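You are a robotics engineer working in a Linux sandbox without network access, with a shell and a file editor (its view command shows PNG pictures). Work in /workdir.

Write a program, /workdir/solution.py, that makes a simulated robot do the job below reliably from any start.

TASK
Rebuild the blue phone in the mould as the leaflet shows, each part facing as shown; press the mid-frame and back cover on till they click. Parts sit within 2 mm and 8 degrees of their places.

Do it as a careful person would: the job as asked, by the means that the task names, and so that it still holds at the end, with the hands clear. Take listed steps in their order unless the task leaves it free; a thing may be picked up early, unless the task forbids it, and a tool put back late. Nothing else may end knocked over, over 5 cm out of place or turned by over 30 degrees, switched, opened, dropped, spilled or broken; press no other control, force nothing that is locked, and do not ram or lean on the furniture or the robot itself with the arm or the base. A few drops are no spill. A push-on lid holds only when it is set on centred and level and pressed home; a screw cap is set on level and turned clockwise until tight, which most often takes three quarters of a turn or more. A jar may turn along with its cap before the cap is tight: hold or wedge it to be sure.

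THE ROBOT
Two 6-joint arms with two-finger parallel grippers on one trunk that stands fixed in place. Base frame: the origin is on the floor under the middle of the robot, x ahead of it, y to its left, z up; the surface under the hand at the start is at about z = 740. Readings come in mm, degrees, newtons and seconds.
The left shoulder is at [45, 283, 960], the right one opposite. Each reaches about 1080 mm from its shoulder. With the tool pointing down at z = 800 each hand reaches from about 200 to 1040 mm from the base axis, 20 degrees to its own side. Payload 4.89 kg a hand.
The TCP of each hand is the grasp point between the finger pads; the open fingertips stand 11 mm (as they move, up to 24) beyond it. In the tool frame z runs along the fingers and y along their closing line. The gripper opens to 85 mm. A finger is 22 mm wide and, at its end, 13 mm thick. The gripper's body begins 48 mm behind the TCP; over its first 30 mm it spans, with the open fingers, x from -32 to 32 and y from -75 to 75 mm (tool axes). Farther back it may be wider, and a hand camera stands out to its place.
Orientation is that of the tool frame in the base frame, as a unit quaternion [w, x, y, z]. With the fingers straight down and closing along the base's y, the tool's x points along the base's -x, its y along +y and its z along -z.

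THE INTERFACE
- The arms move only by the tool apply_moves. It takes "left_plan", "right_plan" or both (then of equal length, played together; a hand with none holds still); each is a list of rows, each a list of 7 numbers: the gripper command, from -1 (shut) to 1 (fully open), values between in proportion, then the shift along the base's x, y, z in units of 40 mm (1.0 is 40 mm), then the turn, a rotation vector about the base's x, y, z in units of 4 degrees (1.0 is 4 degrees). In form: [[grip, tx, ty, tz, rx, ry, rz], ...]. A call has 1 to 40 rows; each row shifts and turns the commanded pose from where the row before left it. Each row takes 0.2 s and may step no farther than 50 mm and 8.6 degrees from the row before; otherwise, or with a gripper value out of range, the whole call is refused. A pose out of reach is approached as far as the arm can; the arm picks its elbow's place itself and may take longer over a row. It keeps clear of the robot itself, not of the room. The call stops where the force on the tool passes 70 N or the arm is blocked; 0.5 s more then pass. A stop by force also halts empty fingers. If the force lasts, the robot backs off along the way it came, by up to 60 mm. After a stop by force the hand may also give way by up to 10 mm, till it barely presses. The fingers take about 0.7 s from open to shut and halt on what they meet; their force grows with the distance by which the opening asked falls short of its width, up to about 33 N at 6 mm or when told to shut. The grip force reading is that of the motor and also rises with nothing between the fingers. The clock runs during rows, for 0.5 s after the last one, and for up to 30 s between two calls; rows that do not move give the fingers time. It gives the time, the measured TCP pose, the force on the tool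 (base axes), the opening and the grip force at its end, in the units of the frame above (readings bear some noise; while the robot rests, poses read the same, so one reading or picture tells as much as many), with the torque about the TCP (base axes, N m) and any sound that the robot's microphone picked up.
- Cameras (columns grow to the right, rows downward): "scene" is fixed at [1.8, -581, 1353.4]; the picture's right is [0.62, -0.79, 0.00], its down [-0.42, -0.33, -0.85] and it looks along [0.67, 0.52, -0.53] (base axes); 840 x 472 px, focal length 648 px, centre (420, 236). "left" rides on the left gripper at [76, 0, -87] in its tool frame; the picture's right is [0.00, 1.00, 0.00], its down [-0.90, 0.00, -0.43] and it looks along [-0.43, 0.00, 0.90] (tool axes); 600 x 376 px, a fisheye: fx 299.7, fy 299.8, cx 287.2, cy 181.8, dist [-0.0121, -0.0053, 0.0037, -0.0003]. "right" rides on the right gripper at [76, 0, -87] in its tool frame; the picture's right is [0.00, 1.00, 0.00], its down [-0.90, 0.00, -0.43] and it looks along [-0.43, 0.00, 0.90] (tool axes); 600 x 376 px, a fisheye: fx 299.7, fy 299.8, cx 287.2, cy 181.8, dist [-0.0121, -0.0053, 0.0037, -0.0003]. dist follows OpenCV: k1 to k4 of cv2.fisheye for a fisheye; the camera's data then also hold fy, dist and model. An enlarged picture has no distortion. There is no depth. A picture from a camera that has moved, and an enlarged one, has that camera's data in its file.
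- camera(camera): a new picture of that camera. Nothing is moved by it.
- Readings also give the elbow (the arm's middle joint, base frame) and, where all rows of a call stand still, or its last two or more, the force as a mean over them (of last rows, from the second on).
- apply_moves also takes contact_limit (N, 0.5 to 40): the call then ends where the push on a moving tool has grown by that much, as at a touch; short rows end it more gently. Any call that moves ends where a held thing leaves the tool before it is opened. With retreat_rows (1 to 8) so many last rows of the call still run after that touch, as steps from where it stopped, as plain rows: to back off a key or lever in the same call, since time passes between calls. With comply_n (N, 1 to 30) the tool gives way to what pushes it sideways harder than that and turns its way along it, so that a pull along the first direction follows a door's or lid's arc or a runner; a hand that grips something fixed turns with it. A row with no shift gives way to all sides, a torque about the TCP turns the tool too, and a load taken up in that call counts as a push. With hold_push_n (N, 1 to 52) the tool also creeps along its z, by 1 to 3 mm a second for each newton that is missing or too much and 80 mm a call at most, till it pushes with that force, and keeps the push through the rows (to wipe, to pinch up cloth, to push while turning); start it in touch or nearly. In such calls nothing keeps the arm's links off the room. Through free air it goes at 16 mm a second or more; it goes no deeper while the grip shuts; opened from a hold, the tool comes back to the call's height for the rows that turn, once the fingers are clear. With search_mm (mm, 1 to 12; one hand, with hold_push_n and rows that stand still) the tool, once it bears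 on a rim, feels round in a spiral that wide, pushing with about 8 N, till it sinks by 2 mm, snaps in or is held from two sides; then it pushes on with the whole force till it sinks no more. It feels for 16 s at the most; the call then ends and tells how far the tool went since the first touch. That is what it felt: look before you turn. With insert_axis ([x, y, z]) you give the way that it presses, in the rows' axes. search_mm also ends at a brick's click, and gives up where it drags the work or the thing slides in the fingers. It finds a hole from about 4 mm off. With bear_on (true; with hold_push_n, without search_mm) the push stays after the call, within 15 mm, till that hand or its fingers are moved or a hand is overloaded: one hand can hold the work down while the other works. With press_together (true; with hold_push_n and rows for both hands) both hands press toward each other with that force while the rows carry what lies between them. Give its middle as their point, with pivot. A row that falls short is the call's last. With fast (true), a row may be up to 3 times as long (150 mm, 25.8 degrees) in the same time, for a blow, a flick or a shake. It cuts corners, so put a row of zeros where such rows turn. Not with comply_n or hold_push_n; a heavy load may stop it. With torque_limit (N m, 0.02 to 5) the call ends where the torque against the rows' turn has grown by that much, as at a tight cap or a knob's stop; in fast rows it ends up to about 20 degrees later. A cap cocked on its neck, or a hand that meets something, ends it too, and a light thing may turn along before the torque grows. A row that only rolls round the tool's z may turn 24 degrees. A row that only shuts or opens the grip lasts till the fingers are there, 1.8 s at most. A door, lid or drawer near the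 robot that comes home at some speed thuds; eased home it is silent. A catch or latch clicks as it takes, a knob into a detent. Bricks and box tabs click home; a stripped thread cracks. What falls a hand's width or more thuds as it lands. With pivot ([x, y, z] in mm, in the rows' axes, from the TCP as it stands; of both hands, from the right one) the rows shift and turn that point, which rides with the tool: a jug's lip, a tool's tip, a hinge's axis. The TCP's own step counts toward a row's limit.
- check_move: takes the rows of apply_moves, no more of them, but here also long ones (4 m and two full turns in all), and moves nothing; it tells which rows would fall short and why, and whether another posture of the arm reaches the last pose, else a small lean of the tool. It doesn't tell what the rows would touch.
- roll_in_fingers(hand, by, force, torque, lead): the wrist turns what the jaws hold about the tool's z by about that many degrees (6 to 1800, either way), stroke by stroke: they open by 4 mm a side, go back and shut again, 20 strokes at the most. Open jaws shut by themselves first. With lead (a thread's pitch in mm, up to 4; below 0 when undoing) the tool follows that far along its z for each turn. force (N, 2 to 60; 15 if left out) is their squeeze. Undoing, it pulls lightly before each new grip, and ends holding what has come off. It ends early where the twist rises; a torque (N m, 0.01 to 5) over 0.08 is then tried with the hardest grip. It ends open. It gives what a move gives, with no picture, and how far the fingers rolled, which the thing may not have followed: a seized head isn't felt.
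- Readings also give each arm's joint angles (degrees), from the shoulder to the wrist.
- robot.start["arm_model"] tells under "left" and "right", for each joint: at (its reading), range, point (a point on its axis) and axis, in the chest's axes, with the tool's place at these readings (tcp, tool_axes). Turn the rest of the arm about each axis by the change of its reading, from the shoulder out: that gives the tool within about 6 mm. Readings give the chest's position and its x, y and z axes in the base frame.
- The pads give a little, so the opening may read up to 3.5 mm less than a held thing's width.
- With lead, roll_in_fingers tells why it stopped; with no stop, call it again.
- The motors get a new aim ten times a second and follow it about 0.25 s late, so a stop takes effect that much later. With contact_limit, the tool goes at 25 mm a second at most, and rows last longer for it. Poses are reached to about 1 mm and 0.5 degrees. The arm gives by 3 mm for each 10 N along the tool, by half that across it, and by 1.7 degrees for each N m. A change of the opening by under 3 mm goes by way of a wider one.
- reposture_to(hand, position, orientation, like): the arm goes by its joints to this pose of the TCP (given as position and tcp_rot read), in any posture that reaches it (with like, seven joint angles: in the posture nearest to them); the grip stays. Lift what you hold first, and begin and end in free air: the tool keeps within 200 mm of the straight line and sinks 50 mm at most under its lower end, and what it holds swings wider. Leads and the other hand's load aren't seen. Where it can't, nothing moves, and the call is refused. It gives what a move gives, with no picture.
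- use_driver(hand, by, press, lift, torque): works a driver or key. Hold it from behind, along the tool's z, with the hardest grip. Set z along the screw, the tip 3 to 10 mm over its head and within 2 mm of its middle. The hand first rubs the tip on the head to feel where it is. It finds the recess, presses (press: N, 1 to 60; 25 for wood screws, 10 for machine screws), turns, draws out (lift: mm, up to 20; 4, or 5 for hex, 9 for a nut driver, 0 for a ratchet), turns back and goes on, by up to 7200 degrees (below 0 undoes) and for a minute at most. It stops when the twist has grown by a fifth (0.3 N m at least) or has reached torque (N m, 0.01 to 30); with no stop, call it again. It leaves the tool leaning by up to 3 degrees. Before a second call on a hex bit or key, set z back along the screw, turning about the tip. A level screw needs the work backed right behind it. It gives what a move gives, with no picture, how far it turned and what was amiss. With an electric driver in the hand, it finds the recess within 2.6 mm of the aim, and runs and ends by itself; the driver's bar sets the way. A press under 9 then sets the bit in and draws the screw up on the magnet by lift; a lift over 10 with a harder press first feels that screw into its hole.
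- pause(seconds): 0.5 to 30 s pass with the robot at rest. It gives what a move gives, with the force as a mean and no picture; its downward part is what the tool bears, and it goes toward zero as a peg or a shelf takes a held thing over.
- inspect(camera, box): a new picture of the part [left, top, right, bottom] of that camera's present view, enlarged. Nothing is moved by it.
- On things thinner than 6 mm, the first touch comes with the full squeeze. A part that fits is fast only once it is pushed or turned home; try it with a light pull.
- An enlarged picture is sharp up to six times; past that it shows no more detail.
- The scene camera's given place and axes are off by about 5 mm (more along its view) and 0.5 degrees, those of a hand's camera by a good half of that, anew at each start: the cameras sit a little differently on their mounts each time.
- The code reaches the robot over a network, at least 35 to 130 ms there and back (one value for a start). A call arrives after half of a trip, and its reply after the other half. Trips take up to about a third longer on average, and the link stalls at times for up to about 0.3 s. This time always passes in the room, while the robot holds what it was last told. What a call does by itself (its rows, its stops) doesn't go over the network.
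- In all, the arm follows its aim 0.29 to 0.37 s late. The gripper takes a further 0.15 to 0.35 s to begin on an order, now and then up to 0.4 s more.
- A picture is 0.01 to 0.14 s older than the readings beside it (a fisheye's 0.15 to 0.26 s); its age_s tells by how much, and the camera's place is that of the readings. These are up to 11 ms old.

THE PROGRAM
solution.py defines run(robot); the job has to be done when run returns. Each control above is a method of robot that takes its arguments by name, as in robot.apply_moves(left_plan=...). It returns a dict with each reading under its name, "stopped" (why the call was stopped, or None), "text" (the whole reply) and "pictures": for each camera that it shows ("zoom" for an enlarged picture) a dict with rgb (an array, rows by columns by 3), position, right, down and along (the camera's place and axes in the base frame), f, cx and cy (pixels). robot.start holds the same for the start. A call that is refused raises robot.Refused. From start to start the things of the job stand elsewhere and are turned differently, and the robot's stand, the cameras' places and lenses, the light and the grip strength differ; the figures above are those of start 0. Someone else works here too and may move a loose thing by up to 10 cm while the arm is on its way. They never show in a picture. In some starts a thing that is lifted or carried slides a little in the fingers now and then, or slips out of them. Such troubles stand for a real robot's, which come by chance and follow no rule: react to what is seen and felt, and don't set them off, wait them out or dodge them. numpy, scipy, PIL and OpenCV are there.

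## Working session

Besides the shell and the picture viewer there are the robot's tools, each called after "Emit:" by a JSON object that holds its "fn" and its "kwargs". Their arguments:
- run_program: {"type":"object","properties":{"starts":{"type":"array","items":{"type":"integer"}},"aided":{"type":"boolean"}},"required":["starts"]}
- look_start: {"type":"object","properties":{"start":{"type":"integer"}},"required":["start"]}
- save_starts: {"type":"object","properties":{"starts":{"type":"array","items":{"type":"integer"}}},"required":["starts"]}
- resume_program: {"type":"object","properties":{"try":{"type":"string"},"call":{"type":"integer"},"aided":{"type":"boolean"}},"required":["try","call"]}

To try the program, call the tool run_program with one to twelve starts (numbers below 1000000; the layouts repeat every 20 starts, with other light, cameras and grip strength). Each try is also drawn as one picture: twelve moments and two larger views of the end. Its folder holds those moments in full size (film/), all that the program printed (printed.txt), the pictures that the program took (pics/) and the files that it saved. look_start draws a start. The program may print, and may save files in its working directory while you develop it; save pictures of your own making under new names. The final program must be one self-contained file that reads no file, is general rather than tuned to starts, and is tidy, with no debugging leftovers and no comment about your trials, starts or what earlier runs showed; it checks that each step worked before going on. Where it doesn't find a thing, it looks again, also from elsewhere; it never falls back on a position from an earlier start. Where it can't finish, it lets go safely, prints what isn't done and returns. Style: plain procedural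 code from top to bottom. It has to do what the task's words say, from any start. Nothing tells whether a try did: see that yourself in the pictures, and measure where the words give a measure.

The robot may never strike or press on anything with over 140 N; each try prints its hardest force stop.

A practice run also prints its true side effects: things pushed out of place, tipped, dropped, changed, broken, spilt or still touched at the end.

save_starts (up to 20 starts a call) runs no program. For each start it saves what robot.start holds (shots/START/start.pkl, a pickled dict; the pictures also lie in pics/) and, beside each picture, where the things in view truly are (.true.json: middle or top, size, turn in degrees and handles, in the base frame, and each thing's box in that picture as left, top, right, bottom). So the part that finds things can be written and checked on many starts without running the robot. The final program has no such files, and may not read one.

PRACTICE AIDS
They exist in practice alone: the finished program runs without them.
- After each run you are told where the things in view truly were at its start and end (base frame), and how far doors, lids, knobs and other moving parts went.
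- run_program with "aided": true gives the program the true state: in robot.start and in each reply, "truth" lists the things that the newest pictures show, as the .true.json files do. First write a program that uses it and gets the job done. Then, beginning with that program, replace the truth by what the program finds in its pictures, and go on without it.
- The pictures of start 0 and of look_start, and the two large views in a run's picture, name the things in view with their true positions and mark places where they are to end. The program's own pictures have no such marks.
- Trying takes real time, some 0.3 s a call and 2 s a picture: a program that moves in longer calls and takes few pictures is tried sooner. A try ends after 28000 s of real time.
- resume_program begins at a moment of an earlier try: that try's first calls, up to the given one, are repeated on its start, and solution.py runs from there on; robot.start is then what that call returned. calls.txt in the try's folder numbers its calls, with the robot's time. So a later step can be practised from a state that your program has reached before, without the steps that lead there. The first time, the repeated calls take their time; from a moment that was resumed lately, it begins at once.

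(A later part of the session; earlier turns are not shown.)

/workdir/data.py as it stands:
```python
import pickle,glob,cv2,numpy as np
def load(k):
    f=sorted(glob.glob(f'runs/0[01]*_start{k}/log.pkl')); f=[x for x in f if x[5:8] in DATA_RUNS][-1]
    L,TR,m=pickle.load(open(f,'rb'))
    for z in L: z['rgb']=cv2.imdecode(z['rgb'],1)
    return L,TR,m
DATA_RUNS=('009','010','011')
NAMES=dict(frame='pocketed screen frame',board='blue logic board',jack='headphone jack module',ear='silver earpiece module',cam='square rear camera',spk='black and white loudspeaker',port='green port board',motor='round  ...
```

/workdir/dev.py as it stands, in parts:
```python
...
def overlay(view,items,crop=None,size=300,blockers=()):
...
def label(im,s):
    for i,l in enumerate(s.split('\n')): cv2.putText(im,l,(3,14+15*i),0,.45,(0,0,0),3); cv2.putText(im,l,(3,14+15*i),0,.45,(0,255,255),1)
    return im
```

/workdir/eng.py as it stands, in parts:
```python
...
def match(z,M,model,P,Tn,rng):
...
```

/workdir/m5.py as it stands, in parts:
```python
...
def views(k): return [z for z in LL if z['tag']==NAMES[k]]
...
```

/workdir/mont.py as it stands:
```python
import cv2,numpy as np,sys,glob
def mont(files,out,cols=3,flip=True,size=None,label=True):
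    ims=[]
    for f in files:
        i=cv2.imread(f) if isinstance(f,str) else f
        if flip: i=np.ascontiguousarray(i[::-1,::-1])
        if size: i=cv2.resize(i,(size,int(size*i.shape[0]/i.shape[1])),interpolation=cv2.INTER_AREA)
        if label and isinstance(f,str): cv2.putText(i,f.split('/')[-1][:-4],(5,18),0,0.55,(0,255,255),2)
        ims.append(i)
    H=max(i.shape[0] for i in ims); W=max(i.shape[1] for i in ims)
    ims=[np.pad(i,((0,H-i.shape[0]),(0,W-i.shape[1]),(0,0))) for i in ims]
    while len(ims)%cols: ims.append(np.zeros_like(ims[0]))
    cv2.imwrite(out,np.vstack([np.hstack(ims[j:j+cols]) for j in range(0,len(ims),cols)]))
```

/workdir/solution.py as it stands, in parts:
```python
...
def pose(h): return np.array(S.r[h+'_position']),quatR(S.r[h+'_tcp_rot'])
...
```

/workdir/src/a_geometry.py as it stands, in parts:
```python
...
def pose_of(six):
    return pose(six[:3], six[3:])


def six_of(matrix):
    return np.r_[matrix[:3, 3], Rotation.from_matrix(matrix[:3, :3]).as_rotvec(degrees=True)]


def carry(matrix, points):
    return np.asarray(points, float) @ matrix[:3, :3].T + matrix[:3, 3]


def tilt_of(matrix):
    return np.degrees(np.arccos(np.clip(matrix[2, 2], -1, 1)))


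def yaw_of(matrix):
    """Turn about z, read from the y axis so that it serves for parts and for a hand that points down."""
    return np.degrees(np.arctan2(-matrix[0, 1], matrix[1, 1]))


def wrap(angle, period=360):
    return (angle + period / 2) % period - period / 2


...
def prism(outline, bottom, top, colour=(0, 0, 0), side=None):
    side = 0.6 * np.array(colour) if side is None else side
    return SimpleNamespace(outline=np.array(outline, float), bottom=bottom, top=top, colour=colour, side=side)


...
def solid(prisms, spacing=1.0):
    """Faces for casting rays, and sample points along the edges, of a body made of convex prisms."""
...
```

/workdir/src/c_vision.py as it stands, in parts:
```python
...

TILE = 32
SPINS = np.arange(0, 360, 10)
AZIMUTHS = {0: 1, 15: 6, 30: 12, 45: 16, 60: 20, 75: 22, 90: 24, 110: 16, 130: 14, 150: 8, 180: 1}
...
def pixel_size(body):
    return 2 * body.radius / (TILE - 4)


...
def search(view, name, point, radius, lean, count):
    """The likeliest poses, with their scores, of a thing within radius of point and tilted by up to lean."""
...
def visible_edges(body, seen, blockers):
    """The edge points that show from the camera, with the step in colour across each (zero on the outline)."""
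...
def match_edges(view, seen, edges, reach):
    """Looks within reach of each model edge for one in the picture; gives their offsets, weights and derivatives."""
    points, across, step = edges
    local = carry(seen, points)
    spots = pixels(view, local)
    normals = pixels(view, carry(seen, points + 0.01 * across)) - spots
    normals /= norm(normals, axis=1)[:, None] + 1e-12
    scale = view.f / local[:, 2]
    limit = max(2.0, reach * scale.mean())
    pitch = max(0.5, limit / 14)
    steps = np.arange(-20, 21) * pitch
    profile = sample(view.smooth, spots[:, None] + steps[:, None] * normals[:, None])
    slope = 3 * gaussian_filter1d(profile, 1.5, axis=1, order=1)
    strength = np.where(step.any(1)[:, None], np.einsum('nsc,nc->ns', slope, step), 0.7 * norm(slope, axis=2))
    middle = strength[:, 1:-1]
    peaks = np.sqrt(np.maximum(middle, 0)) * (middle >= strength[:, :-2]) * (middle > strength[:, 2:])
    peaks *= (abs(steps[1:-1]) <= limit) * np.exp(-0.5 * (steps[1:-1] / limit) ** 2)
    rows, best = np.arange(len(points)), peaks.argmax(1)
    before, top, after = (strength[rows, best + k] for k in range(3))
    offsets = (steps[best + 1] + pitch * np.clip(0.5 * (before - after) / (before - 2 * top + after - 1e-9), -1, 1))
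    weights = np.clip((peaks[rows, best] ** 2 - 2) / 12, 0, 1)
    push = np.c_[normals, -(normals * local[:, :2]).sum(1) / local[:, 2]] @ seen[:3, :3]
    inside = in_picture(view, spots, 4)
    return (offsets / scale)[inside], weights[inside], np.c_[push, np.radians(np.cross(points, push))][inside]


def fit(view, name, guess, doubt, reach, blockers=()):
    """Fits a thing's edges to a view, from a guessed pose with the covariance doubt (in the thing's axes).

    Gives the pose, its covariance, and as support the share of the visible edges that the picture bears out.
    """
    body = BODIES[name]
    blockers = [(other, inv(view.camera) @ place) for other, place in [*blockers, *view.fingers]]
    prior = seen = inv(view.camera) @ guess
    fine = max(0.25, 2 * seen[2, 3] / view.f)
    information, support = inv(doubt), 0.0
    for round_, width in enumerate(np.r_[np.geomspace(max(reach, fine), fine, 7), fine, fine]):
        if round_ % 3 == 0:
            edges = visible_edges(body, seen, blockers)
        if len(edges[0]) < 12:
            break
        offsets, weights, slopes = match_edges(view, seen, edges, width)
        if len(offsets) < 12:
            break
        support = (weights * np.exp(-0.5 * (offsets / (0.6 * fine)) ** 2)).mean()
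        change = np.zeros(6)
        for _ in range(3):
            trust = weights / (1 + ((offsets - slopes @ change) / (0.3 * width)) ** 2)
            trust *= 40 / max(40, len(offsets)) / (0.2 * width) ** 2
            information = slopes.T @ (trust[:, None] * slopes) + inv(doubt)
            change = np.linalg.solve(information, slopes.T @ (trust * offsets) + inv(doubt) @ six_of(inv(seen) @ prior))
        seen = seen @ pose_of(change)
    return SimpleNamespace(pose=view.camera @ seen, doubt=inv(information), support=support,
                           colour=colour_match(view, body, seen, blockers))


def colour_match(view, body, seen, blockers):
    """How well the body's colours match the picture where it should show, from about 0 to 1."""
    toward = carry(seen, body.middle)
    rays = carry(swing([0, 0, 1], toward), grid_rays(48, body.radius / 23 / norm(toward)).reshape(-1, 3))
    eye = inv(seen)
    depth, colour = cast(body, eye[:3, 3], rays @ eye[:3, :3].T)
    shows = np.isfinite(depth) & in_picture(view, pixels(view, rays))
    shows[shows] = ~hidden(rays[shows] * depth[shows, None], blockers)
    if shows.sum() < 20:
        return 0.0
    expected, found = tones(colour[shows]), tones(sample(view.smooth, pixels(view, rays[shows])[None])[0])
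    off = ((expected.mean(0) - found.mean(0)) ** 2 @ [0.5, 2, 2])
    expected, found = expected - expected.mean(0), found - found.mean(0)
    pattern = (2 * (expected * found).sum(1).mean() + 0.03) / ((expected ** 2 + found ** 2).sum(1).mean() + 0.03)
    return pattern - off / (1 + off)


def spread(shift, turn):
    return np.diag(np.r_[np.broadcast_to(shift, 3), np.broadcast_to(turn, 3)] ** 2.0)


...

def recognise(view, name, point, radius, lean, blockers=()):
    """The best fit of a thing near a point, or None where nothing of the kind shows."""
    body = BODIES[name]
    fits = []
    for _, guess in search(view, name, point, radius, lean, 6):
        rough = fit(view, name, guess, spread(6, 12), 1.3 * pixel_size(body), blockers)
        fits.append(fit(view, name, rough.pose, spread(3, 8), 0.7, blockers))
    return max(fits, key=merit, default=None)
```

View /workdir/v/a.png

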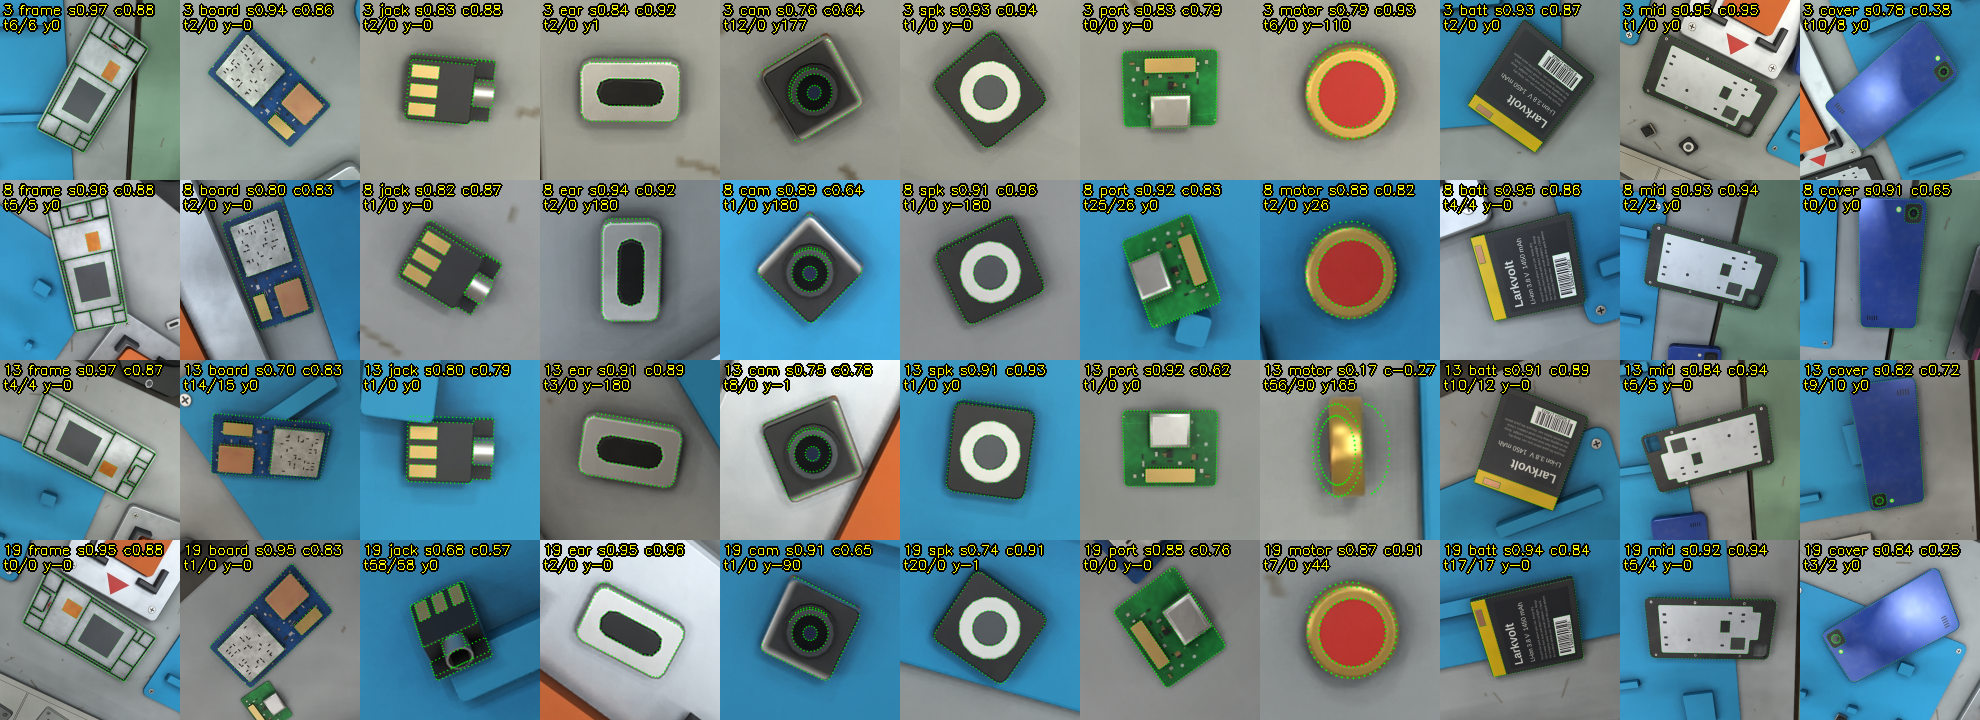

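```bash
cd /workdir/src; python - <<'EOF'
s=open('c_vision.py').read()
a=s.index('def fit(view'); b=s.index('def colour_match')
s=s[:a]+'''def fit(views, name, guess, doubt, reach, blockers=()):
    """Fits a thing's edges to some views, from a guessed pose with the covariance doubt (in the thing's axes).

    The pose holds for the last view's camera; the others may be off by the arm's play. Also gives the covariance,
    the share of the visible edges that the pictures bear out (support) and how well the colours match.
    """
    body, place, size = BODIES[name], guess, 3 + 3 * len(views)
    blocked = [[(other, inv(view.camera) @ at) for other, at in [*blockers, *view.fingers]] for view in views]
    belief = np.eye(size) / PLAY ** 2
    belief[:6, :6] = inv(doubt)
    information, shifts, supports, edges = belief, np.zeros((len(views), 3)), np.zeros(len(views)), {}
    for stage in range(9):
        rows = []
        for i, view in enumerate(views):
            seen = inv(view.camera) @ place @ pose(shifts[i])
            fine = max(0.25, 2 * seen[2, 3] / view.f)
            width = fine * max(1, reach / fine) ** max(0, 1 - stage / 6)
            if stage % 3 == 0:
                edges[i] = visible_edges(body, seen, blocked[i])
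            offsets, weights, slopes = match_edges(view, seen, edges[i], width)
            supports[i] = weights @ np.exp(-0.5 * (offsets / (0.6 * fine)) ** 2) / max(len(offsets), 12)
            slopes = np.hstack([slopes] + [slopes[:, :3] * (i == k) for k in range(len(views) - 1)])
            rows.append(np.c_[offsets, weights * 40 / max(40, len(offsets)), 0 * offsets + width, slopes] / width)
            rows[-1][:, 1] *= width
        rows = np.vstack(rows)
        offsets, weights, slopes = rows[:, 0], rows[:, 1], rows[:, 3:]
        pull = belief @ np.r_[six_of(inv(place) @ guess), -shifts[:-1].ravel()]
        change = np.zeros(size)
        for _ in range(3):
            trust = 25 * weights / (1 + ((offsets - slopes @ change) / 0.3) ** 2)
            information = slopes.T @ (trust[:, None] * slopes) + belief
            change = np.linalg.solve(information, slopes.T @ (trust * offsets) + pull)
        place = place @ pose_of(change[:6])
        shifts[:-1] += change[6:].reshape(-1, 3)
    colours = [colour_match(view, body, inv(view.camera) @ place @ pose(shift), others)
               for view, shift, others in zip(views, shifts, blocked)]
    return SimpleNamespace(pose=place, doubt=inv(information)[:6, :6], support=supports.mean(), colour=np.mean(colours))


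'''+s[b:]
s=s.replace('''            rows.append(np.c_[offsets, weights * 40 / max(40, len(offsets)), 0 * offsets + width, slopes] / width)
            rows[-1][:, 1] *= width
''','''            rows.append(np.c_[offsets / width, weights * 40 / max(40, len(offsets)), slopes / width])
''').replace('rows[:, 0], rows[:, 1], rows[:, 3:]','rows[:, 0], rows[:, 1], rows[:, 2:]')
a=s.index('def recognise')
s=s[:a]+'''def recognise(views, name, point, radius, lean, blockers=()):
    """The best fit of a thing near a point, or None where nothing of the kind shows."""
    fits = []
    for view in views:
        for _, guess in search(view, name, point, radius, lean, 6 // len(views)):
            rough = fit([view], name, guess, spread(6, 12), 1.3 * pixel_size(BODIES[name]), blockers)
            fits.append(fit(views, name, rough.pose, spread(4, 10), 1.5, blockers))
    return max(fits, key=merit, default=None)


'''
s=s.replace("TILE = 32\n","PLAY = 0.6\nTILE = 32\n")
s=s.replace('''    points, across, step = edges
''','''    points, across, step = edges
    if not len(points):
        return np.zeros(0), np.zeros(0), np.zeros((0, 6))
''')
open('c_vision.py','w').write(s)
EOF
cat > d_motion.py <<'EOF'
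# ---------------------------------------------------------------- the hands
# A hand's aim is the pose that it was last sent to, which is closer to the truth than a single reading.

DOWN = pose(turn=(0, 180, 0))
PAD_WIDTH, PAD_THICKNESS = 22, 7
WRIST_RANGE = 165
world = SimpleNamespace(robot=None, reply=None, hands={})


class Trouble(Exception):
    """A step can't be finished."""


def reading(side):
    w, x, y, z = world.reply[side + '_tcp_rot']
    return pose(world.reply[side + '_position'], Rotation.from_quat([x, y, z, w]).as_rotvec(degrees=True))


def new_hand(side):
    lens = world.reply['pictures'][side]
    axes = Rotation.from_matrix(np.c_[lens['right'], lens['down'], lens['along']]).as_rotvec(degrees=True)
    opening = world.reply[side + '_opening']
    return SimpleNamespace(side=side, sign=1 if side == 'left' else -1, aim=reading(side), asked=min(opening, 85),
                           opening=opening, lens=lens, mount=inv(reading(side)) @ pose(lens['position'], axes))


def tip_length(opening):
    """How far the fingertips stand beyond the TCP."""
    return np.sqrt(57.15 ** 2 - (opening / 2 - 5.4) ** 2) - 32.5


def upright(position, yaw):
    return pose(position, (0, 0, yaw)) @ DOWN


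def easy_yaw(hand, position):
    """The yaw at which the wrist is in the middle of its range."""
    x, y = position[0] - 60, position[1] - 420 * hand.sign
    return np.degrees(np.arctan2(y, x) + hand.sign * np.arcsin(min(1, 127 / np.hypot(x, y))))


def wrist_turn(hand, tool):
    return wrap(yaw_of(tool) - easy_yaw(hand, tool[:3, 3]))


def rows_between(hand, start, end, stride):
    """Rows along a straight line, turning the way that keeps the wrist within its range."""
    yaws = [easy_yaw(hand, tool[:3, 3]) + wrist_turn(hand, tool) for tool in (start, end)]
    leans = [six_of(pose(turn=(0, 0, -yaw)) @ tool @ DOWN)[3:] for yaw, tool in zip(yaws, (start, end))]
    shift = end[:3, 3] - start[:3, 3]
    count = int(max(norm(shift) / stride, (abs(yaws[1] - yaws[0]) + norm(leans[1] - leans[0])) / 8)) + 1
    turns = [pose(turn=(0, 0, yaw)) @ pose(turn=lean)
             for yaw, lean in zip(np.linspace(*yaws, count + 1), np.linspace(*leans, count + 1))]
    return [[*shift / count / 40, *six_of(after @ inv(before))[3:] / 4] for before, after in zip(turns, turns[1:])]


def play(hand, rows, **options):
    """Runs rows with the present grip, and gives the reason if they were stopped."""
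    grip = np.clip(hand.asked / 42.5 - 1, -1, 1)
    for first in range(0, len(rows), 40):
        plan = [[float(grip), *map(float, row)] for row in rows[first:first + 40]]
        world.reply = world.robot.apply_moves(**{hand.side + '_plan': plan}, **options)
        if world.reply['stopped']:
            break
    hand.opening = world.reply[hand.side + '_opening']
    return world.reply['stopped']


def move(hand, *poses, stride=45, rest=1, **options):
    """Goes through the poses in turn, and gives the reason if it was stopped on the way."""
    rows = [row for start, end in zip([hand.aim, *poses], poses) for row in rows_between(hand, start, end, stride)]
    stopped = play(hand, rows + [[0] * 6] * rest, **options)
    error = six_of(inv(poses[-1]) @ reading(hand.side))
    astray = stopped or norm(error[:3]) > 4 or norm(error[3:]) > 1.5
    hand.aim = reading(hand.side) if astray else poses[-1] @ pose_of(0.15 * error)
    return stopped


def set_opening(hand, opening):
    hand.asked = opening
    play(hand, [[0] * 6] * 3)


def touch(hand, depth, force=3, stride=1.0):
    """Goes along the fingers until something is met, and tells whether it was."""
    start = hand.aim
    if not move(hand, start @ pose((0, 0, depth)), stride=stride, rest=2, contact_limit=force):
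        return False
    hand.aim = start @ pose((0, 0, (inv(start) @ hand.aim)[2, 3]))
    return True


def finger_bodies(hand):
    """The fingers as they hide things from the camera, with some margin."""
    shape = [(-0.15, -0.3), (8.5, -0.3), (18, 14), (42, 65), (-0.15, 65)]
    finger = solid([prism(shape, -12, 12)], 100)
    lying = np.array([[0, 0, -1, 0], [1, 0, 0, hand.opening / 2], [0, -1, 0, tip_length(hand.opening)], [0, 0, 0, 1]])
    return [(finger, hand.aim @ pose(turn=(0, 0, half)) @ lying) for half in (0, 180)]


def look(hand, point, radius):
    """An enlarged view of what lies within radius of a point."""
    camera, lens = hand.aim @ hand.mount, hand.lens
    toward = carry(inv(camera), point)
    matrix = np.array([[lens['f'], 0, lens['cx']], [0, lens['fy'], lens['cy']], [0, 0, 1]])
    centre = cv2.fisheye.projectPoints(toward.reshape(1, 1, 3), np.zeros(3), np.zeros(3), matrix,
                                       np.array(lens['dist'], float))[0].ravel()
    size = np.array(lens['rgb'].shape[1::-1])
    half = int(np.clip(lens['f'] * np.arctan(radius / norm(toward)), 48, size[1] / 2))
    u, v = np.clip(centre, half, size - half).astype(int).tolist()
    zoom = world.robot.inspect(camera=hand.side, box=[u - half, v - half, u + half, v + half])['pictures']['zoom']
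    rgb = zoom['rgb'].astype(np.float32)
    return SimpleNamespace(rgb=rgb, smooth=cv2.GaussianBlur(rgb, (0, 0), 0.8), f=zoom['f'], camera=camera,
                           centre=np.array([zoom['cx'], zoom['cy']]) - 0.5, fingers=finger_bodies(hand))


def viewpoint(hand, point, yaw, distance, slant):
    """The pose of the hand, pointing down, whose camera sees a point at this distance and slant."""
    tool = upright(point, yaw)
    camera = distance * np.array([np.sin(np.radians(slant)), 0, -np.cos(np.radians(slant))])
    return tool @ pose(camera - hand.mount[:3, 3])


EOF
cd ..; cat > tail_log.py <<'EOF'

import pickle,time
np.set_printoptions(suppress=True,precision=2,linewidth=200)
VIEWS=[]; TRUTH={}
NAMES={'screen frame':'pocketed screen frame','logic board':'blue logic board','jack':'headphone jack module','earpiece':'silver earpiece module','camera':'square rear camera','speaker':'black and white loudspeaker','port board':'green port board','motor':'round vibration motor','battery':'yellow-banded battery','mid-frame':'small mid-frame','back cover':'blue back cover'}
def note(r):
    t=r.get('truth') or []
    if isinstance(t,dict): t=t.get('things',[])
    for x in t: TRUTH[x['name']]=x
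class Spy:
    def __init__(s,r): s.r=r; s.start=r.start; s.n=0; note(r.start)
    def __getattr__(s,k):
        def f(**a):
            r=getattr(s.r,k)(**a); note(r); s.n+=1; return r
        return f
_look=look
def look(hand,point,radius):
    v=_look(hand,point,radius); v.n=len(VIEWS)
    VIEWS.append(dict(png=cv2.imencode('.png',v.rgb.astype(np.uint8))[1],f=v.f,centre=v.centre,camera=v.camera,aim=hand.aim,mount=hand.mount,opening=hand.opening,side=hand.side,call=world.robot.n,fits=[],truth=dict(TRUTH)))
    return v
def keep(view,name,P): VIEWS[view.n]['fits'].append((name,P))
def dump(): pickle.dump(VIEWS,open('views.pkl','wb'))
def tr(name):
    t=TRUTH.get(NAMES[name]); return t and (t['centre'],t['yaw'],t['tilt'])
EOF
cat > exp1.py <<'EOF'
SEAT={'logic board':(0,27.6,2.5),'camera':(18.8,49.8,2.5),'earpiece':(0,51.3,2.5),'jack':(-20.3,49.3,2.5),'motor':(19.8,-50.8,2.5),'port board':(2.5,-47.7,2.5),'speaker':(-17.3,-47.7,2.5),'battery':(0,-12.6,2.5),'mid-frame':(0,0,5),'back cover':(0,0,8)}
def up(P,dz): return pose((0,0,dz))@P
def at(P,z):
    P=P.copy(); P[2,3]=z; return P
def calib(h,M):
    data=[]
    for dy in (-135,-45,45,135):
        c=M[:3,3]; move(h,viewpoint(h,c,easy_yaw(h,c)+dy,250,13),rest=2); v=look(h,c,100)
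        r=recognise([v],'mould',c,25,10); M=r.pose; keep(v,'mould',M); data.append((h.aim,inv(v.camera)@M)); print('mould',r.support,r.colour,six_of(M))
    m0=h.mount
    def res(x):
        return np.r_[np.ravel([six_of(inv(upright(x[6:9],x[9])@DOWN)@a@m0@pose_of(x[:6])@s)*[1,1,1,4,4,4] for a,s in data]),x[:3]*.05]
    x=least_squares(res,np.r_[np.zeros(6),M[:3,3],yaw_of(M)]); print(x.x,x.fun[:-3].reshape(-1,6))
    x=x.x; h.mount=m0@pose_of(x[:6]); M=pose(x[6:9],(0,0,x[9])); h.asked=12
    move(h,upright(carry(M,(0,-25,6.9+24.6+12)),yaw_of(M)+90))
    for i in range(3):
        print(touch(h,20 if i==0 else 6),world.reply['text'][:150].replace('\n',' ')); world.reply=world.robot.pause(seconds=.5)
        v=look(h,M[:3,3],80); r=fit([v],'mould',M,spread(3,.3),4); keep(v,'mould',r.pose)
        print('pad in tool',carry(inv(h.aim)@r.pose,(0,-25,6.9)),tip_length(h.opening),h.aim[:3,3],world.reply['left_wrist_force'],r.support)
        d=carry(inv(h.aim)@r.pose,(0,-25,6.9))[2]-tip_length(h.opening)
        move(h,up(h.aim,3))
    h.mount=pose((0,0,-d))@h.mount; move(h,up(h.aim,60))
    return up(M,d)
def locate(h,name):
    c=np.array(tr(name)[0]); b=BODIES[name]; V=[]; h.asked=85
    for dy,sl in ((-50,12),(50,24)):
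        P=viewpoint(h,c,easy_yaw(h,c)+dy,185+b.radius,sl); move(h,P,rest=2); V.append(look(h,c,b.radius*1.1+18))
    r=recognise(V,name,c,15,45); keep(V[1],name,r.pose)
    print(name,'found',carry(r.pose,b.middle),yaw_of(r.pose),tilt_of(r.pose),'truth',tr(name),round(r.support,2),round(r.colour,2))
    return r.pose
def inhand(h,name,H,sp):
    P=h.aim@H; b=BODIES[name]; v=look(h,carry(P,b.middle),b.radius+6); r=fit([v],name,P,sp,2); r=fit([v],name,r.pose,sp,.7); keep(v,name,r.pose)
    H=inv(h.aim)@r.pose; g=six_of(DOWN@pose((0,0,-tip_length(h.opening)))@H)
    print('  inhand',v.n,g[:3],'tilt',round(tilt_of(DOWN@H),1),'yaw',round(yaw_of(DOWN@H),1),'s',round(r.support,2),'open',h.opening,world.reply['left_finger_force'],'sd',np.sqrt(np.diag(r.doubt)))
    return H
def pick(h,name,axis,off=0,sq=3,prot=0):
    P=locate(h,name); b=BODIES[name]
    if b.radius<15: P=pose(P[:3,3],(0,0,yaw_of(P)))
    w=b.size[axis]; best=None
    for half in (0,180):
        G=P@pose(turn=(0,0,(90 if axis==0 else 0)))@pose((off,0,prot+tip_length(w)))@pose(turn=(0,0,half))@DOWN
        end=wrist_turn(h,MOULD@inv(P)@G); c=max(abs(wrist_turn(h,G)),abs(end))
        if best is None or c<best[0]: best=c,G
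    G=best[1]; h.asked=w+6
    move(h,at(G,h.aim[2,3]),G@pose((0,0,-12)),rest=2)
    v=look(h,carry(P,b.middle),b.radius+8); r=fit([v],name,P,spread(1,.5),2); keep(v,name,r.pose); d=r.pose[:3,3]-P[:3,3]; print('  pre',v.n,d,h.opening)
    G=pose(d)@G; P=pose(d)@P; move(h,G@pose((0,0,-6)))
    t=touch(h,6+(2 if prot==0 and b.radius<15 else 0)); print('  touch',t,(inv(G)@h.aim)[:3,3])
    set_opening(h,w-sq); print('  closed',h.opening,world.reply['left_finger_force'],world.reply['left_wrist_force'])
    H=inv(h.aim)@P; H[1,3]=0; H=inhand(h,name,H,spread(1.5,3))
    move(h,up(h.aim,30),stride=15); H=inhand(h,name,H,spread(1.5,3)); return H
def place(h,name,H,base,B,seat,hover,placed):
    T=B@pose(seat); move(h,at(h.aim,815),at(T@inv(H),815),up(T,hover+4)@inv(H),up(T,hover)@inv(H),rest=2)
    H=inhand(h,name,H,spread(1,2))
    for i in range(5):
        v=look(h,T[:3,3],60 if base=='mould' else 45); r=fit([v],base,B,spread(1,.15),2,[(BODIES[name],h.aim@H)]+[(BODIES[n],B@p) for n,p in placed]); keep(v,base,r.pose)
        B=r.pose; T=B@pose(seat); e=six_of(inv(T)@h.aim@H); print('  err',v.n,e,round(r.support,2))
        if abs(e[:2]).max()<.25 and abs(e[5])<.4: break
        goal=up(T,hover)@inv(H); move(h,up(goal,5),goal,stride=3,rest=2)
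    t=touch(h,hover+3); v=look(h,T[:3,3],60 if base=='mould' else 45); r=fit([v],base,B,spread(1,.15),2,[(BODIES[name],h.aim@H)]+[(BODIES[n],B@p) for n,p in placed]); keep(v,base,r.pose)
    B=r.pose; T=B@pose(seat); H=inhand(h,name,H,spread(1,2)); print('  down',t,six_of(inv(T)@h.aim@H),world.reply['text'][:0])
    set_opening(h,h.opening+5); move(h,up(h.aim,25),stride=10); h.asked=85; c=T[:3,3]; move(h,viewpoint(h,c,yaw_of(h.aim),175+BODIES[name].radius,15),rest=2)
    v=look(h,c,BODIES[name].radius+25); rb=fit([v],base,B,spread(1,.15),2,[(BODIES[name],T)]+[(BODIES[n],B@p) for n,p in placed]); r=fit([v],name,rb.pose@pose(seat),spread(1.5,4),2,[(BODIES[base],rb.pose)]); keep(v,name,r.pose); keep(v,base,rb.pose)
    print('  result',v.n,six_of(inv(rb.pose@pose(seat))@r.pose),round(r.support,2),tr(name),'call',world.robot.n)
    return r.pose
def run(robot):
    global MOULD
    world.robot=Spy(robot); world.reply=robot.start
    h=new_hand('left'); rh=new_hand('right'); move(rh,upright((450,-600,1050),0))
    try:
        MOULD=calib(h,pose((590,0,749),(0,0,-90))); print('MOULD',six_of(MOULD))
        H=pick(h,'screen frame',0,sq=4,prot=.5); F=place(h,'screen frame',H,'mould',MOULD,(0,0,6.9),5,[]); print('F',six_of(F)); F=pose(F[:3,3],(0,0,yaw_of(F)))
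        placed=[]
        for name,axis,off,sq,prot in (('speaker',1,0,3,0),('port board',1,0,3,0),('jack',0,0,3,0),('earpiece',1,4,3,0),('battery',0,0,3,.5),('logic board',0,0,3,-.5)):
            H=pick(h,name,axis,off,sq,prot); place(h,name,H,'screen frame',F,SEAT[name],5,placed); placed.append((name,pose(SEAT[name])))
    finally: dump()
EOF
cat src/[a-d]_*.py tail_log.py exp1.py > solution.py
```

```text
(no output)
```

Emit:
{"fn": "run_program", "kwargs": {"starts": [0], "aided": true}}

```text
start 0: the program ran to its end; ended at 319 s after 223 calls; force stops 0; side effects: none; picture: runs/010_start0/film.png
truly, at the start (base frame, mm): pocketed screen frame middle [700.0, 294.0, 745.0], turned 162.0 degrees; blue logic board middle [532.0, -53.0, 748.0], turned 0.0 degrees; headphone jack module middle [468.0, -280.0, 742.0], turned 58.0 degrees; silver earpiece module middle [591.0, 70.0, 742.0], turned 90.0 degrees; square rear camera middle [682.0, -152.0, 746.0], turned 133.0 degrees; black and white loudspeaker middle [445.0, -71.0, 742.0], turned 173.0 degrees; green port board middle [437.0, 14.0, 742.0], turned 116.0 degrees; round vibration motor middle [519.0, 56.0, 742.0], turned 88.0 degrees; yellow-banded battery middle [611.0, -62.0, 749.0], turned -117.0 degrees; small mid-frame middle [579.0, 273.0, 749.0], turned -157.0 degrees; blue back cover middle [698.0, 85.0, 750.0], turned -158.0 degrees; orange narrow plug middle [527.0, 418.0, 743.0], turned -90.0 degrees; label middle [471.0, -440.0, 815.0], turned -90.0 degrees; label feeder middle [511.0, -440.0, 777.0], turned -90.0 degrees; orange wide plug middle [527.0, 482.0, 744.0], turned -90.0 degrees; orange test lead middle [421.0, 450.0, 742.0]
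truly, at the end (base frame, mm): pocketed screen frame middle [590.0, 0.0, 759.0], turned -90.0 degrees; blue logic board middle [618.0, 0.0, 761.0], turned -89.0 degrees; headphone jack module middle [640.0, 20.0, 761.0], turned -90.0 degrees; silver earpiece module middle [591.0, 70.0, 742.0], turned 92.0 degrees; square rear camera middle [682.0, -152.0, 746.0], turned 133.0 degrees; black and white loudspeaker middle [543.0, 17.0, 761.0], turned 90.0 degrees; green port board middle [543.0, -3.0, 761.0], turned -90.0 degrees; round vibration motor middle [519.0, 56.0, 742.0], turned 88.0 degrees; yellow-banded battery middle [611.0, -62.0, 749.0], turned -117.0 degrees; small mid-frame middle [579.0, 273.0, 749.0], turned -157.0 degrees; blue back cover middle [698.0, 85.0, 750.0], turned -158.0 degrees; leaflet middle [886.0, -17.0, 873.0], turned -94.0 degrees; label middle [471.0, -440.0, 815.0], turned -90.0 degrees; mailer left wall top middle [445.0, -600.0, 741.0], turned to 0.0 degrees (shut 90.0, open 0.0); mailer left outer wall middle [445.0, -632.0, 741.0], turned to -0.0 degrees (shut 90.0, open 0.0); mailer left inner wall middle [445.0, -568.0, 741.0], turned to 0.0 degrees (shut 90.0, open 0.0)
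truly, parts that move: mailer left wall top turns from 90 (shut) to 0 (open) degrees: 0 at the start, 0 to 0 on the way, 0 at the end; mailer left outer wall turns from 90 (shut) to 0 (open) degrees: -0 at the start, -0 to -0 on the way, -0 at the end; mailer left inner wall turns from 90 (shut) to 0 (open) degrees: 0 at the start, 0 to 0 on the way, 0 at the end; mailer left back ear turns from 90 (shut) to 0 (open) degrees: 0 at the start, 0 to 0 on the way, 0 at the end
 1.77 0.8  0.89]
  err 65 [-1.28 -1.68  6.5   0.3  -2.14  0.48] 0.95
  err 66 [-0.47 -0.6   4.63 -0.08 -0.13  0.01] 0.9
  err 67 [ 0.37  0.24  5.88 -0.07 -0.14 -0.01] 0.9
  err 68 [ 0.07  0.66  4.65  0.1   0.01 -0.06] 0.9
  err 69 [ 0.54 -0.07  4.84  0.09  0.02 -0.06] 0.89
  inhand 71 [-1.37 -0.75 -9.16] tilt 2.4 yaw 2.2 s 0.46 open 4.2 0.0 sd [0.24 0.12 0.38 1.63 0.39 1.02]
  down True [ 1.52 -1.3  -6.57 -0.98  1.03 -0.01] 
  result 72 [-1.3   0.44  2.48 -0.43 -4.5  -0.04] 0.58 ([591.0, 70.0, 742.0], 92.0, 0) call 168
battery found [611.87 -62.48 748.61] -114.83598326034351 7.5544518220711785 truth ([611.0, -62.0, 749.0], -117.0, 8) 0.91 0.89
  pre 75 [-0.31 -1.11  1.03] 49.4
  touch True [ 0.28  0.21 -4.59]
  closed 40.4 0.2 [0.6, 0.0, 0.5]
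  inhand 76 [ 0.29  0.85 -4.71] tilt 0.1 yaw -89.8 s 0.94 open 40.4 0.2 sd [0.02 0.1  0.14 0.11 0.12 0.07]
  inhand 77 [ 2.8   1.42 -4.36] tilt 5.7 yaw -90.4 s 0.16 open 40.4 0.1 sd [0.12 0.2  0.57 0.74 0.83 0.28]
  inhand 78 [ 1.4   1.58 -5.19] tilt 8.8 yaw -90.8 s 0.28 open 40.4 0.0 sd [0.04 0.07 0.18 0.31 0.49 0.13]
  err 79 [-0.05 -1.54  4.75  2.22 -2.44 -0.79] 0.87
  err 80 [ 0.45  0.07  5.24 -0.01 -0.09  0.19] 0.86
  err 81 [ 0.47  0.06  4.79 -0.01 -0.06  0.19] 0.84
  err 82 [-0.45 -0.24  6.15  0.31  0.04 -0.29] 0.86
  err 83 [-0.5  -0.19  3.87 -0.19  0.13  0.18] 0.85
  inhand 85 [ 1.05  1.73 -5.6 ] tilt 7.9 yaw -90.7 s 0.52 open 40.4 0.0 sd [0.03 0.08 0.13 0.13 0.19 0.1 ]
  down True [ 0.32 -1.38 -1.13 -0.89  0.   -0.06] 
  result 86 [ 0.04 -0.58  2.08  6.66 -0.49 -0.12] 0.55 ([611.0, -62.0, 749.0], -117.0, 8) call 199
logic board found [532.32 -54.68 747.51] 0.8298508565925216 31.459713421255085 truth ([532.0, -53.0, 748.0], 0.0, 32) 0.63 0.65
  pre 89 [-1.11  3.44  0.61] 55.3
  touch False [0.3  0.19 0.  ]
  closed 49.6 12.7 [1.0, -2.3, 2.5]
  inhand 90 [ 0.4   0.09 -0.72] tilt 0.8 yaw -89.3 s 0.7 open 49.6 12.7 sd [0.02 0.09 0.12 0.18 0.21 0.14]
  inhand 91 [ 0.32  0.09 -0.66] tilt 0.8 yaw -89.3 s 0.67 open 49.6 12.8 sd [0.02 0.09 0.11 0.18 0.2  0.14]
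  inhand 92 [ 0.25  0.1  -0.67] tilt 0.8 yaw -89.3 s 0.63 open 49.6 12.2 sd [0.02 0.09 0.12 0.18 0.21 0.15]
  err 93 [ 1.4   0.02  5.8  -0.01  0.03 -0.23] 0.81
  err 94 [-0.2   0.09  5.45  0.03  0.01 -0.19] 0.8
  inhand 96 [ 0.23  0.1  -0.62] tilt 0.9 yaw -89.4 s 0.71 open 49.6 12.5 sd [0.02 0.09 0.11 0.17 0.21 0.14]
  down True [-0.29 -0.07  1.77  0.01 -0.13 -0.3 ] 
  result 97 [-0.24 -0.06  0.13  1.73  1.79  0.36] 0.8 ([618.0, 0.0, 761.0], -89.0, 0) call 223
```

```bash
cd /workdir; head -90 runs/010_start0/printed.txt | cut -c1-170
```

```text
mould 0.743929009241936 0.8719030551740558 [585.58  -1.01 744.36   0.58  -0.39 -90.26]
mould 0.7531522276887305 0.8902027136584385 [592.37  -5.52 743.84   0.01  -0.85 -90.  ]
mould 0.7237749371161537 0.8909132642708621 [596.41   2.63 743.38   0.35   0.36 -90.07]
mould 0.7112949468494816 0.8820420581818805 [589.14   5.1  743.01   0.54  -0.26 -90.23]
[ -1.03  -4.83  -2.24   0.05   0.47  -1.16 590.86   0.31 743.53 -88.89] [[-0.39 -0.02  0.72  2.56  0.85 -0.48]
 [ 0.44 -0.18  0.19  1.83 -2.06  0.57]
 [-0.64  0.14 -0.27 -0.12  1.44  0.27]
 [ 0.59  0.06 -0.64  2.41  0.64 -0.36]]
True clock: 26.9 left_position: [564.8, -0.1, 780.3] left_tcp_rot: [0.0, -0.009, 1.0, 0.001] left_wrist_force: [-0.7, -0.3, 0.8] left_torque: [0.02, 0.01, 
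pad in tool [-0.76  0.33 30.09] 24.642912946401324 [565.74  -0.07 780.3 ] [-0.5, 0.1, 0.0] 0.6096338439764143
True clock: 31.0 left_position: [564.7, 0.3, 780.7] left_tcp_rot: [0.0, -0.009, 1.0, 0.002] left_wrist_force: [1.1, -0.9, 1.1] left_torque: [0.04, -0.02, 0
pad in tool [-0.72  0.39 30.11] 24.642912946401324 [565.63   0.04 780.7 ] [-0.2, -0.7, -0.7] 0.6017858104593704
True clock: 35.1 left_position: [564.8, -0.3, 780.3] left_tcp_rot: [0.0, -0.009, 1.0, 0.002] left_wrist_force: [0.8, 0.6, 0.1] left_torque: [0.02, -0.02, -
pad in tool [-0.67  0.47 30.17] 24.642912946401324 [565.52   0.17 780.3 ] [0.0, 0.2, -0.5] 0.5938548858779855
MOULD [590.86   0.31 749.06   0.     0.   -88.89]
screen frame found [699.42 295.39 743.62] 163.0805060837092 1.8804978736440228 truth ([700.0, 294.0, 745.0], 162.0, 2) 0.94 0.84
  pre 9 [-0.12 -0.06 -0.4 ] 62.4
  touch False [-0.11 -0.29 -0.26]
  closed 55.9 14.4 [0.1, 0.2, 1.7]
  inhand 10 [ 1.49  0.22 -0.69] tilt 0.3 yaw -88.6 s 0.93 open 55.9 14.4 sd [0.03 0.07 0.1  0.09 0.2  0.04]
  inhand 11 [ 1.53  0.23 -0.76] tilt 0.4 yaw -88.6 s 0.91 open 55.9 14.1 sd [0.03 0.07 0.1  0.09 0.19 0.04]
  inhand 12 [ 1.5   0.24 -0.71] tilt 0.3 yaw -88.6 s 0.91 open 55.9 14.4 sd [0.03 0.07 0.1  0.09 0.19 0.05]
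  err 13 [-1.39 -0.35  5.39  0.03  0.07  0.08] 0.48
  err 14 [0.46 0.41 4.51 0.06 0.   0.07] 0.48
  err 15 [-0.    0.13  5.16  0.07  0.05  0.09] 0.5
  inhand 17 [ 1.49  0.26 -0.67] tilt 0.4 yaw -88.7 s 0.91 open 55.9 14.6 sd [0.03 0.07 0.1  0.09 0.19 0.05]
  down True [ 0.32 -1.33  1.31  0.48 -0.01 -0.12] 
  result 18 [ 0.3   0.36  0.7   0.25 -0.11 -0.22] 0.9 ([590.0, 0.0, 759.0], -90.0, 0) call 49
F [590.77  -0.55 757.95  -0.28  -0.06 -89.1 ]
speaker found [444.75 -70.39 743.56] -5.267962888147221 0.9228057628072228 truth ([445.0, -71.0, 742.0], 173.0, 0) 0.87 0.97
  pre 21 [-0.1  -0.49 -0.02] 21.7
  touch True [-0.32  0.15  1.91]
  closed 16.2 12.7 [0.6, -0.4, 0.0]
  inhand 22 [ 2.09  0.22 -0.49] tilt 2.9 yaw 1.6 s 0.88 open 16.2 12.7 sd [0.18 0.04 0.25 0.45 0.31 0.32]
  inhand 23 [ 2.3   0.19 -0.78] tilt 3.1 yaw 1.6 s 0.89 open 16.2 12.1 sd [0.18 0.04 0.24 0.47 0.32 0.31]
  inhand 24 [ 2.3   0.18 -0.8 ] tilt 2.5 yaw 1.6 s 0.82 open 16.2 12.3 sd [0.21 0.04 0.28 0.45 0.31 0.35]
  err 25 [ 1.19 -0.57  6.86  0.47  0.67 -0.17] 0.87
  err 26 [ 0.24 -0.29  4.37 -0.07  0.12  0.18] 0.87
  err 27 [ 0.26 -0.63  5.07 -0.04  0.06 -0.04] 0.85
  err 28 [-0.24  0.29  5.78 -0.1   0.06 -0.07] 0.87
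  err 29 [ 0.62 -0.02  4.78  0.2   0.07 -0.3 ] 0.88
  inhand 31 [0.81 0.2  0.99] tilt 1.1 yaw 1.7 s 0.83 open 16.2 12.4 sd [0.22 0.04 0.28 0.44 0.3  0.35]
  down True [-2.11  0.38  4.01 -0.14  1.4   0.19] 
  result 32 [ 1.01  0.31 -2.07  0.8  -1.54  1.14] 0.81 ([543.0, 17.0, 761.0], 90.0, 0) call 80
port board found [437.77  14.48 742.65] 116.754092607051 0.21637041304289928 truth ([437.0, 14.0, 742.0], 116.0, 0) 0.82 0.73
  pre 35 [-0.28  0.18 -1.18] 22.5
  touch True [0.02 0.1  0.89]
  closed 16.4 12.8 [-0.4, 0.0, -0.5]
  inhand 36 [-0.22  0.2   0.62] tilt 0.3 yaw -178.4 s 0.69 open 16.4 12.8 sd [0.27 0.03 0.37 0.4  0.29 0.25]
  inhand 37 [-0.01  0.19  0.33] tilt 0.2 yaw -178.5 s 0.73 open 16.4 12.5 sd [0.25 0.03 0.34 0.38 0.28 0.23]
  inhand 38 [ 0.43  0.23 -0.25] tilt 1.2 yaw -177.6 s 0.63 open 16.4 12.6 sd [0.24 0.03 0.33 0.38 0.31 0.21]
  err 39 [ 0.85  0.32  6.54 -1.14  0.66  0.69] 0.82
  err 40 [-0.22  0.63  4.77 -0.08  0.   -0.07] 0.82
  err 41 [-0.38  0.3   4.95  0.04 -0.    0.09] 0.83
  err 42 [ 0.44 -0.55  4.98  0.04  0.01  0.09] 0.82
  err 43 [-0.17  0.39  4.74  0.06 -0.01  0.11] 0.81
  inhand 45 [ 0.64  0.24 -0.53] tilt 1.4 yaw -177.7 s 0.71 open 16.4 12.7 sd [0.24 0.03 0.33 0.36 0.27 0.22]
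  down True [ 0.19 -0.18  1.27 -0.1   0.07  0.05] 
  result 46 [-0.16  1.01 -0.31 -6.72  2.25  1.23] 0.6 ([543.0, -2.0, 761.0], -90.0, 0) call 111
jack found [ 467.91 -280.9   742.32] 59.09806780204301 0.3475414832341147 truth ([468.0, -280.0, 742.0], 58.0, 0) 0.78 0.87
  pre 49 [ 0.31 -0.07  0.09] 15.5
  touch False [0.03 0.17 1.87]
  closed 9.2 22.8 [-0.1, 0.2, 2.7]
  inhand 50 [-0.04  0.14 -0.25] tilt 2.7 yaw 89.7 s 0.64 open 9.2 22.8 sd [0.05 0.31 0.41 0.5  0.75 0.34]
  inhand 51 [-0.04  0.13 -0.27] tilt 3.0 yaw 89.5 s 0.61 open 9.2 23.3 sd [0.06 0.32 0.41 0.51 0.74 0.34]
  inhand 52 [-0.51  0.12  0.35] tilt 2.6 yaw 89.7 s 0.55 open 9.2 22.8 sd [0.05 0.33 0.42 0.57 0.79 0.38]
  err 53 [-0.58  0.82  6.63  1.08 -0.42 -0.  ] 0.84
  err 54 [-0.03 -0.49  5.43  0.06 -0.21 -0.06] 0.86
  err 55 [-0.19  0.02  4.92 -0.07 -0.02 -0.01] 0.85
  inhand 57 [-1.06  0.1   1.06] tilt 3.3 yaw 89.4 s 0.68 open 9.2 23.1 sd [0.05 0.3  0.36 0.45 0.66 0.32]
  down True [-0.29  0.64  2.98  0.95  0.35 -0.25] 
  result 58 [-0.17  0.39  0.27  0.42  1.08 -0.31] 0.7 ([640.0, 20.0, 761.0], -90.0, 0) call 137
earpiece found [590.4  70.5 743.2] 92.29471251004477 1.4165752307467707 truth ([591.0, 70.0, 742.0], 90.0, 0) 0.91 0.9
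  pre 61 [ 0.78 -0.72  0.77] 14.3
  touch True [ 0.13 -0.04 -0.6 ]
  closed 3.7 0.1 [1.1, -0.1, 1.6]
  inhand 62 [-3.06 -0.   -3.72] tilt 1.9 yaw 1.6 s 0.76 open 3.7 0.1 sd [0.21 0.08 0.3  1.   0.33 0.46]
  inhand 63 [-3.6   0.35 -3.78] tilt 1.8 yaw 1.8 s 0.16 open 4.2 0.1 sd [0.76 0.27 1.29 2.61 2.97 1.66]
  inhand 64 [-4.29 -0.03 -3.76] tilt 3.8 yaw 2.2 s 0.16 open 4.2 0.0 sd [0.49 0.1  0.76 1.77 0.8  0.89]
  err 65 [-1.28 -1.68  6.5   0.3  -2.14  0.48] 0.95
  err 66 [-0.47 -0.6   4.63 -0.08 -0.13  0.01] 0.9
  err 67 [ 0.37  0.24  5.88 -0.07 -0.14 -0.01] 0.9
  err 68 [ 0.07  0.66  4.65  0.1   0.01 -0.06] 0.9
  err 69 [ 0.54 -0.07  4.84  0.09  0.02 -0.06] 0.89
  inhand 71 [-1.37 -0.75 -9.16] tilt 2.4 yaw 2.2 s 0.46 open 4.2 0.0 sd [0.24 0.12 0.38 1.63 0.39 1.02]
  down True [ 1.52 -1.3  -6.57 -0.98  1.03 -0.01] 
  result 72 [-1.3   0.44  2.48 -0.43 -4.5  -0.04] 0.58 ([591.0, 70.0, 742.0], 92.0, 0) call 168
battery found [611.87 -62.48 748.61] -114.83598326034351 7.5544518220711785 truth ([611.0, -62.0, 749.0], -117.0, 8) 0.91 0.89
  pre 75 [-0.31 -1.11  1.03] 49.4
  touch True [ 0.28  0.21 -4.59]
```

```bash
cd /workdir; sed -i 's/\[a-c\]_/[a-z]_/' dev.py; sed -i 's/(.009.,.010.,.011.)/("009",)/' data.py; cat >> dev.py <<'EOF'
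def loadviews(d):
    out=[]
    for z in pickle.load(open(glob.glob(f'/workdir/runs/{d}*')[0]+'/views.pkl' if '/' not in d else d,'rb')):
        out.append(z)
    return out
def V(z):
    rgb=cv2.imdecode(z['png'],1).astype(np.float32)
    h=SimpleNamespace(aim=z['aim'],opening=z['opening'])
    return SimpleNamespace(rgb=rgb,smooth=cv2.GaussianBlur(rgb,(0,0),.8),f=z['f'],centre=z['centre'],camera=z['camera'],fingers=finger_bodies(h))
def show(d,idx,cols=4,size=400,crop=0,out='v/a.png',dots=True):
    L=loadviews(d); ims=[]
    for i in idx:
        z=L[i]; im=overlay(V(z),z['fits'] if dots else [],crop=crop,size=size); ims.append(label(np.ascontiguousarray(im[::-1,::-1]),str(i)))
    mont(ims,out,cols,flip=False)
EOF
python -c "
from dev import *
show('010_',[5,17,16,18,22,24,31,32,36,45,50,57],4,440)"
```

```text
(no output)
```

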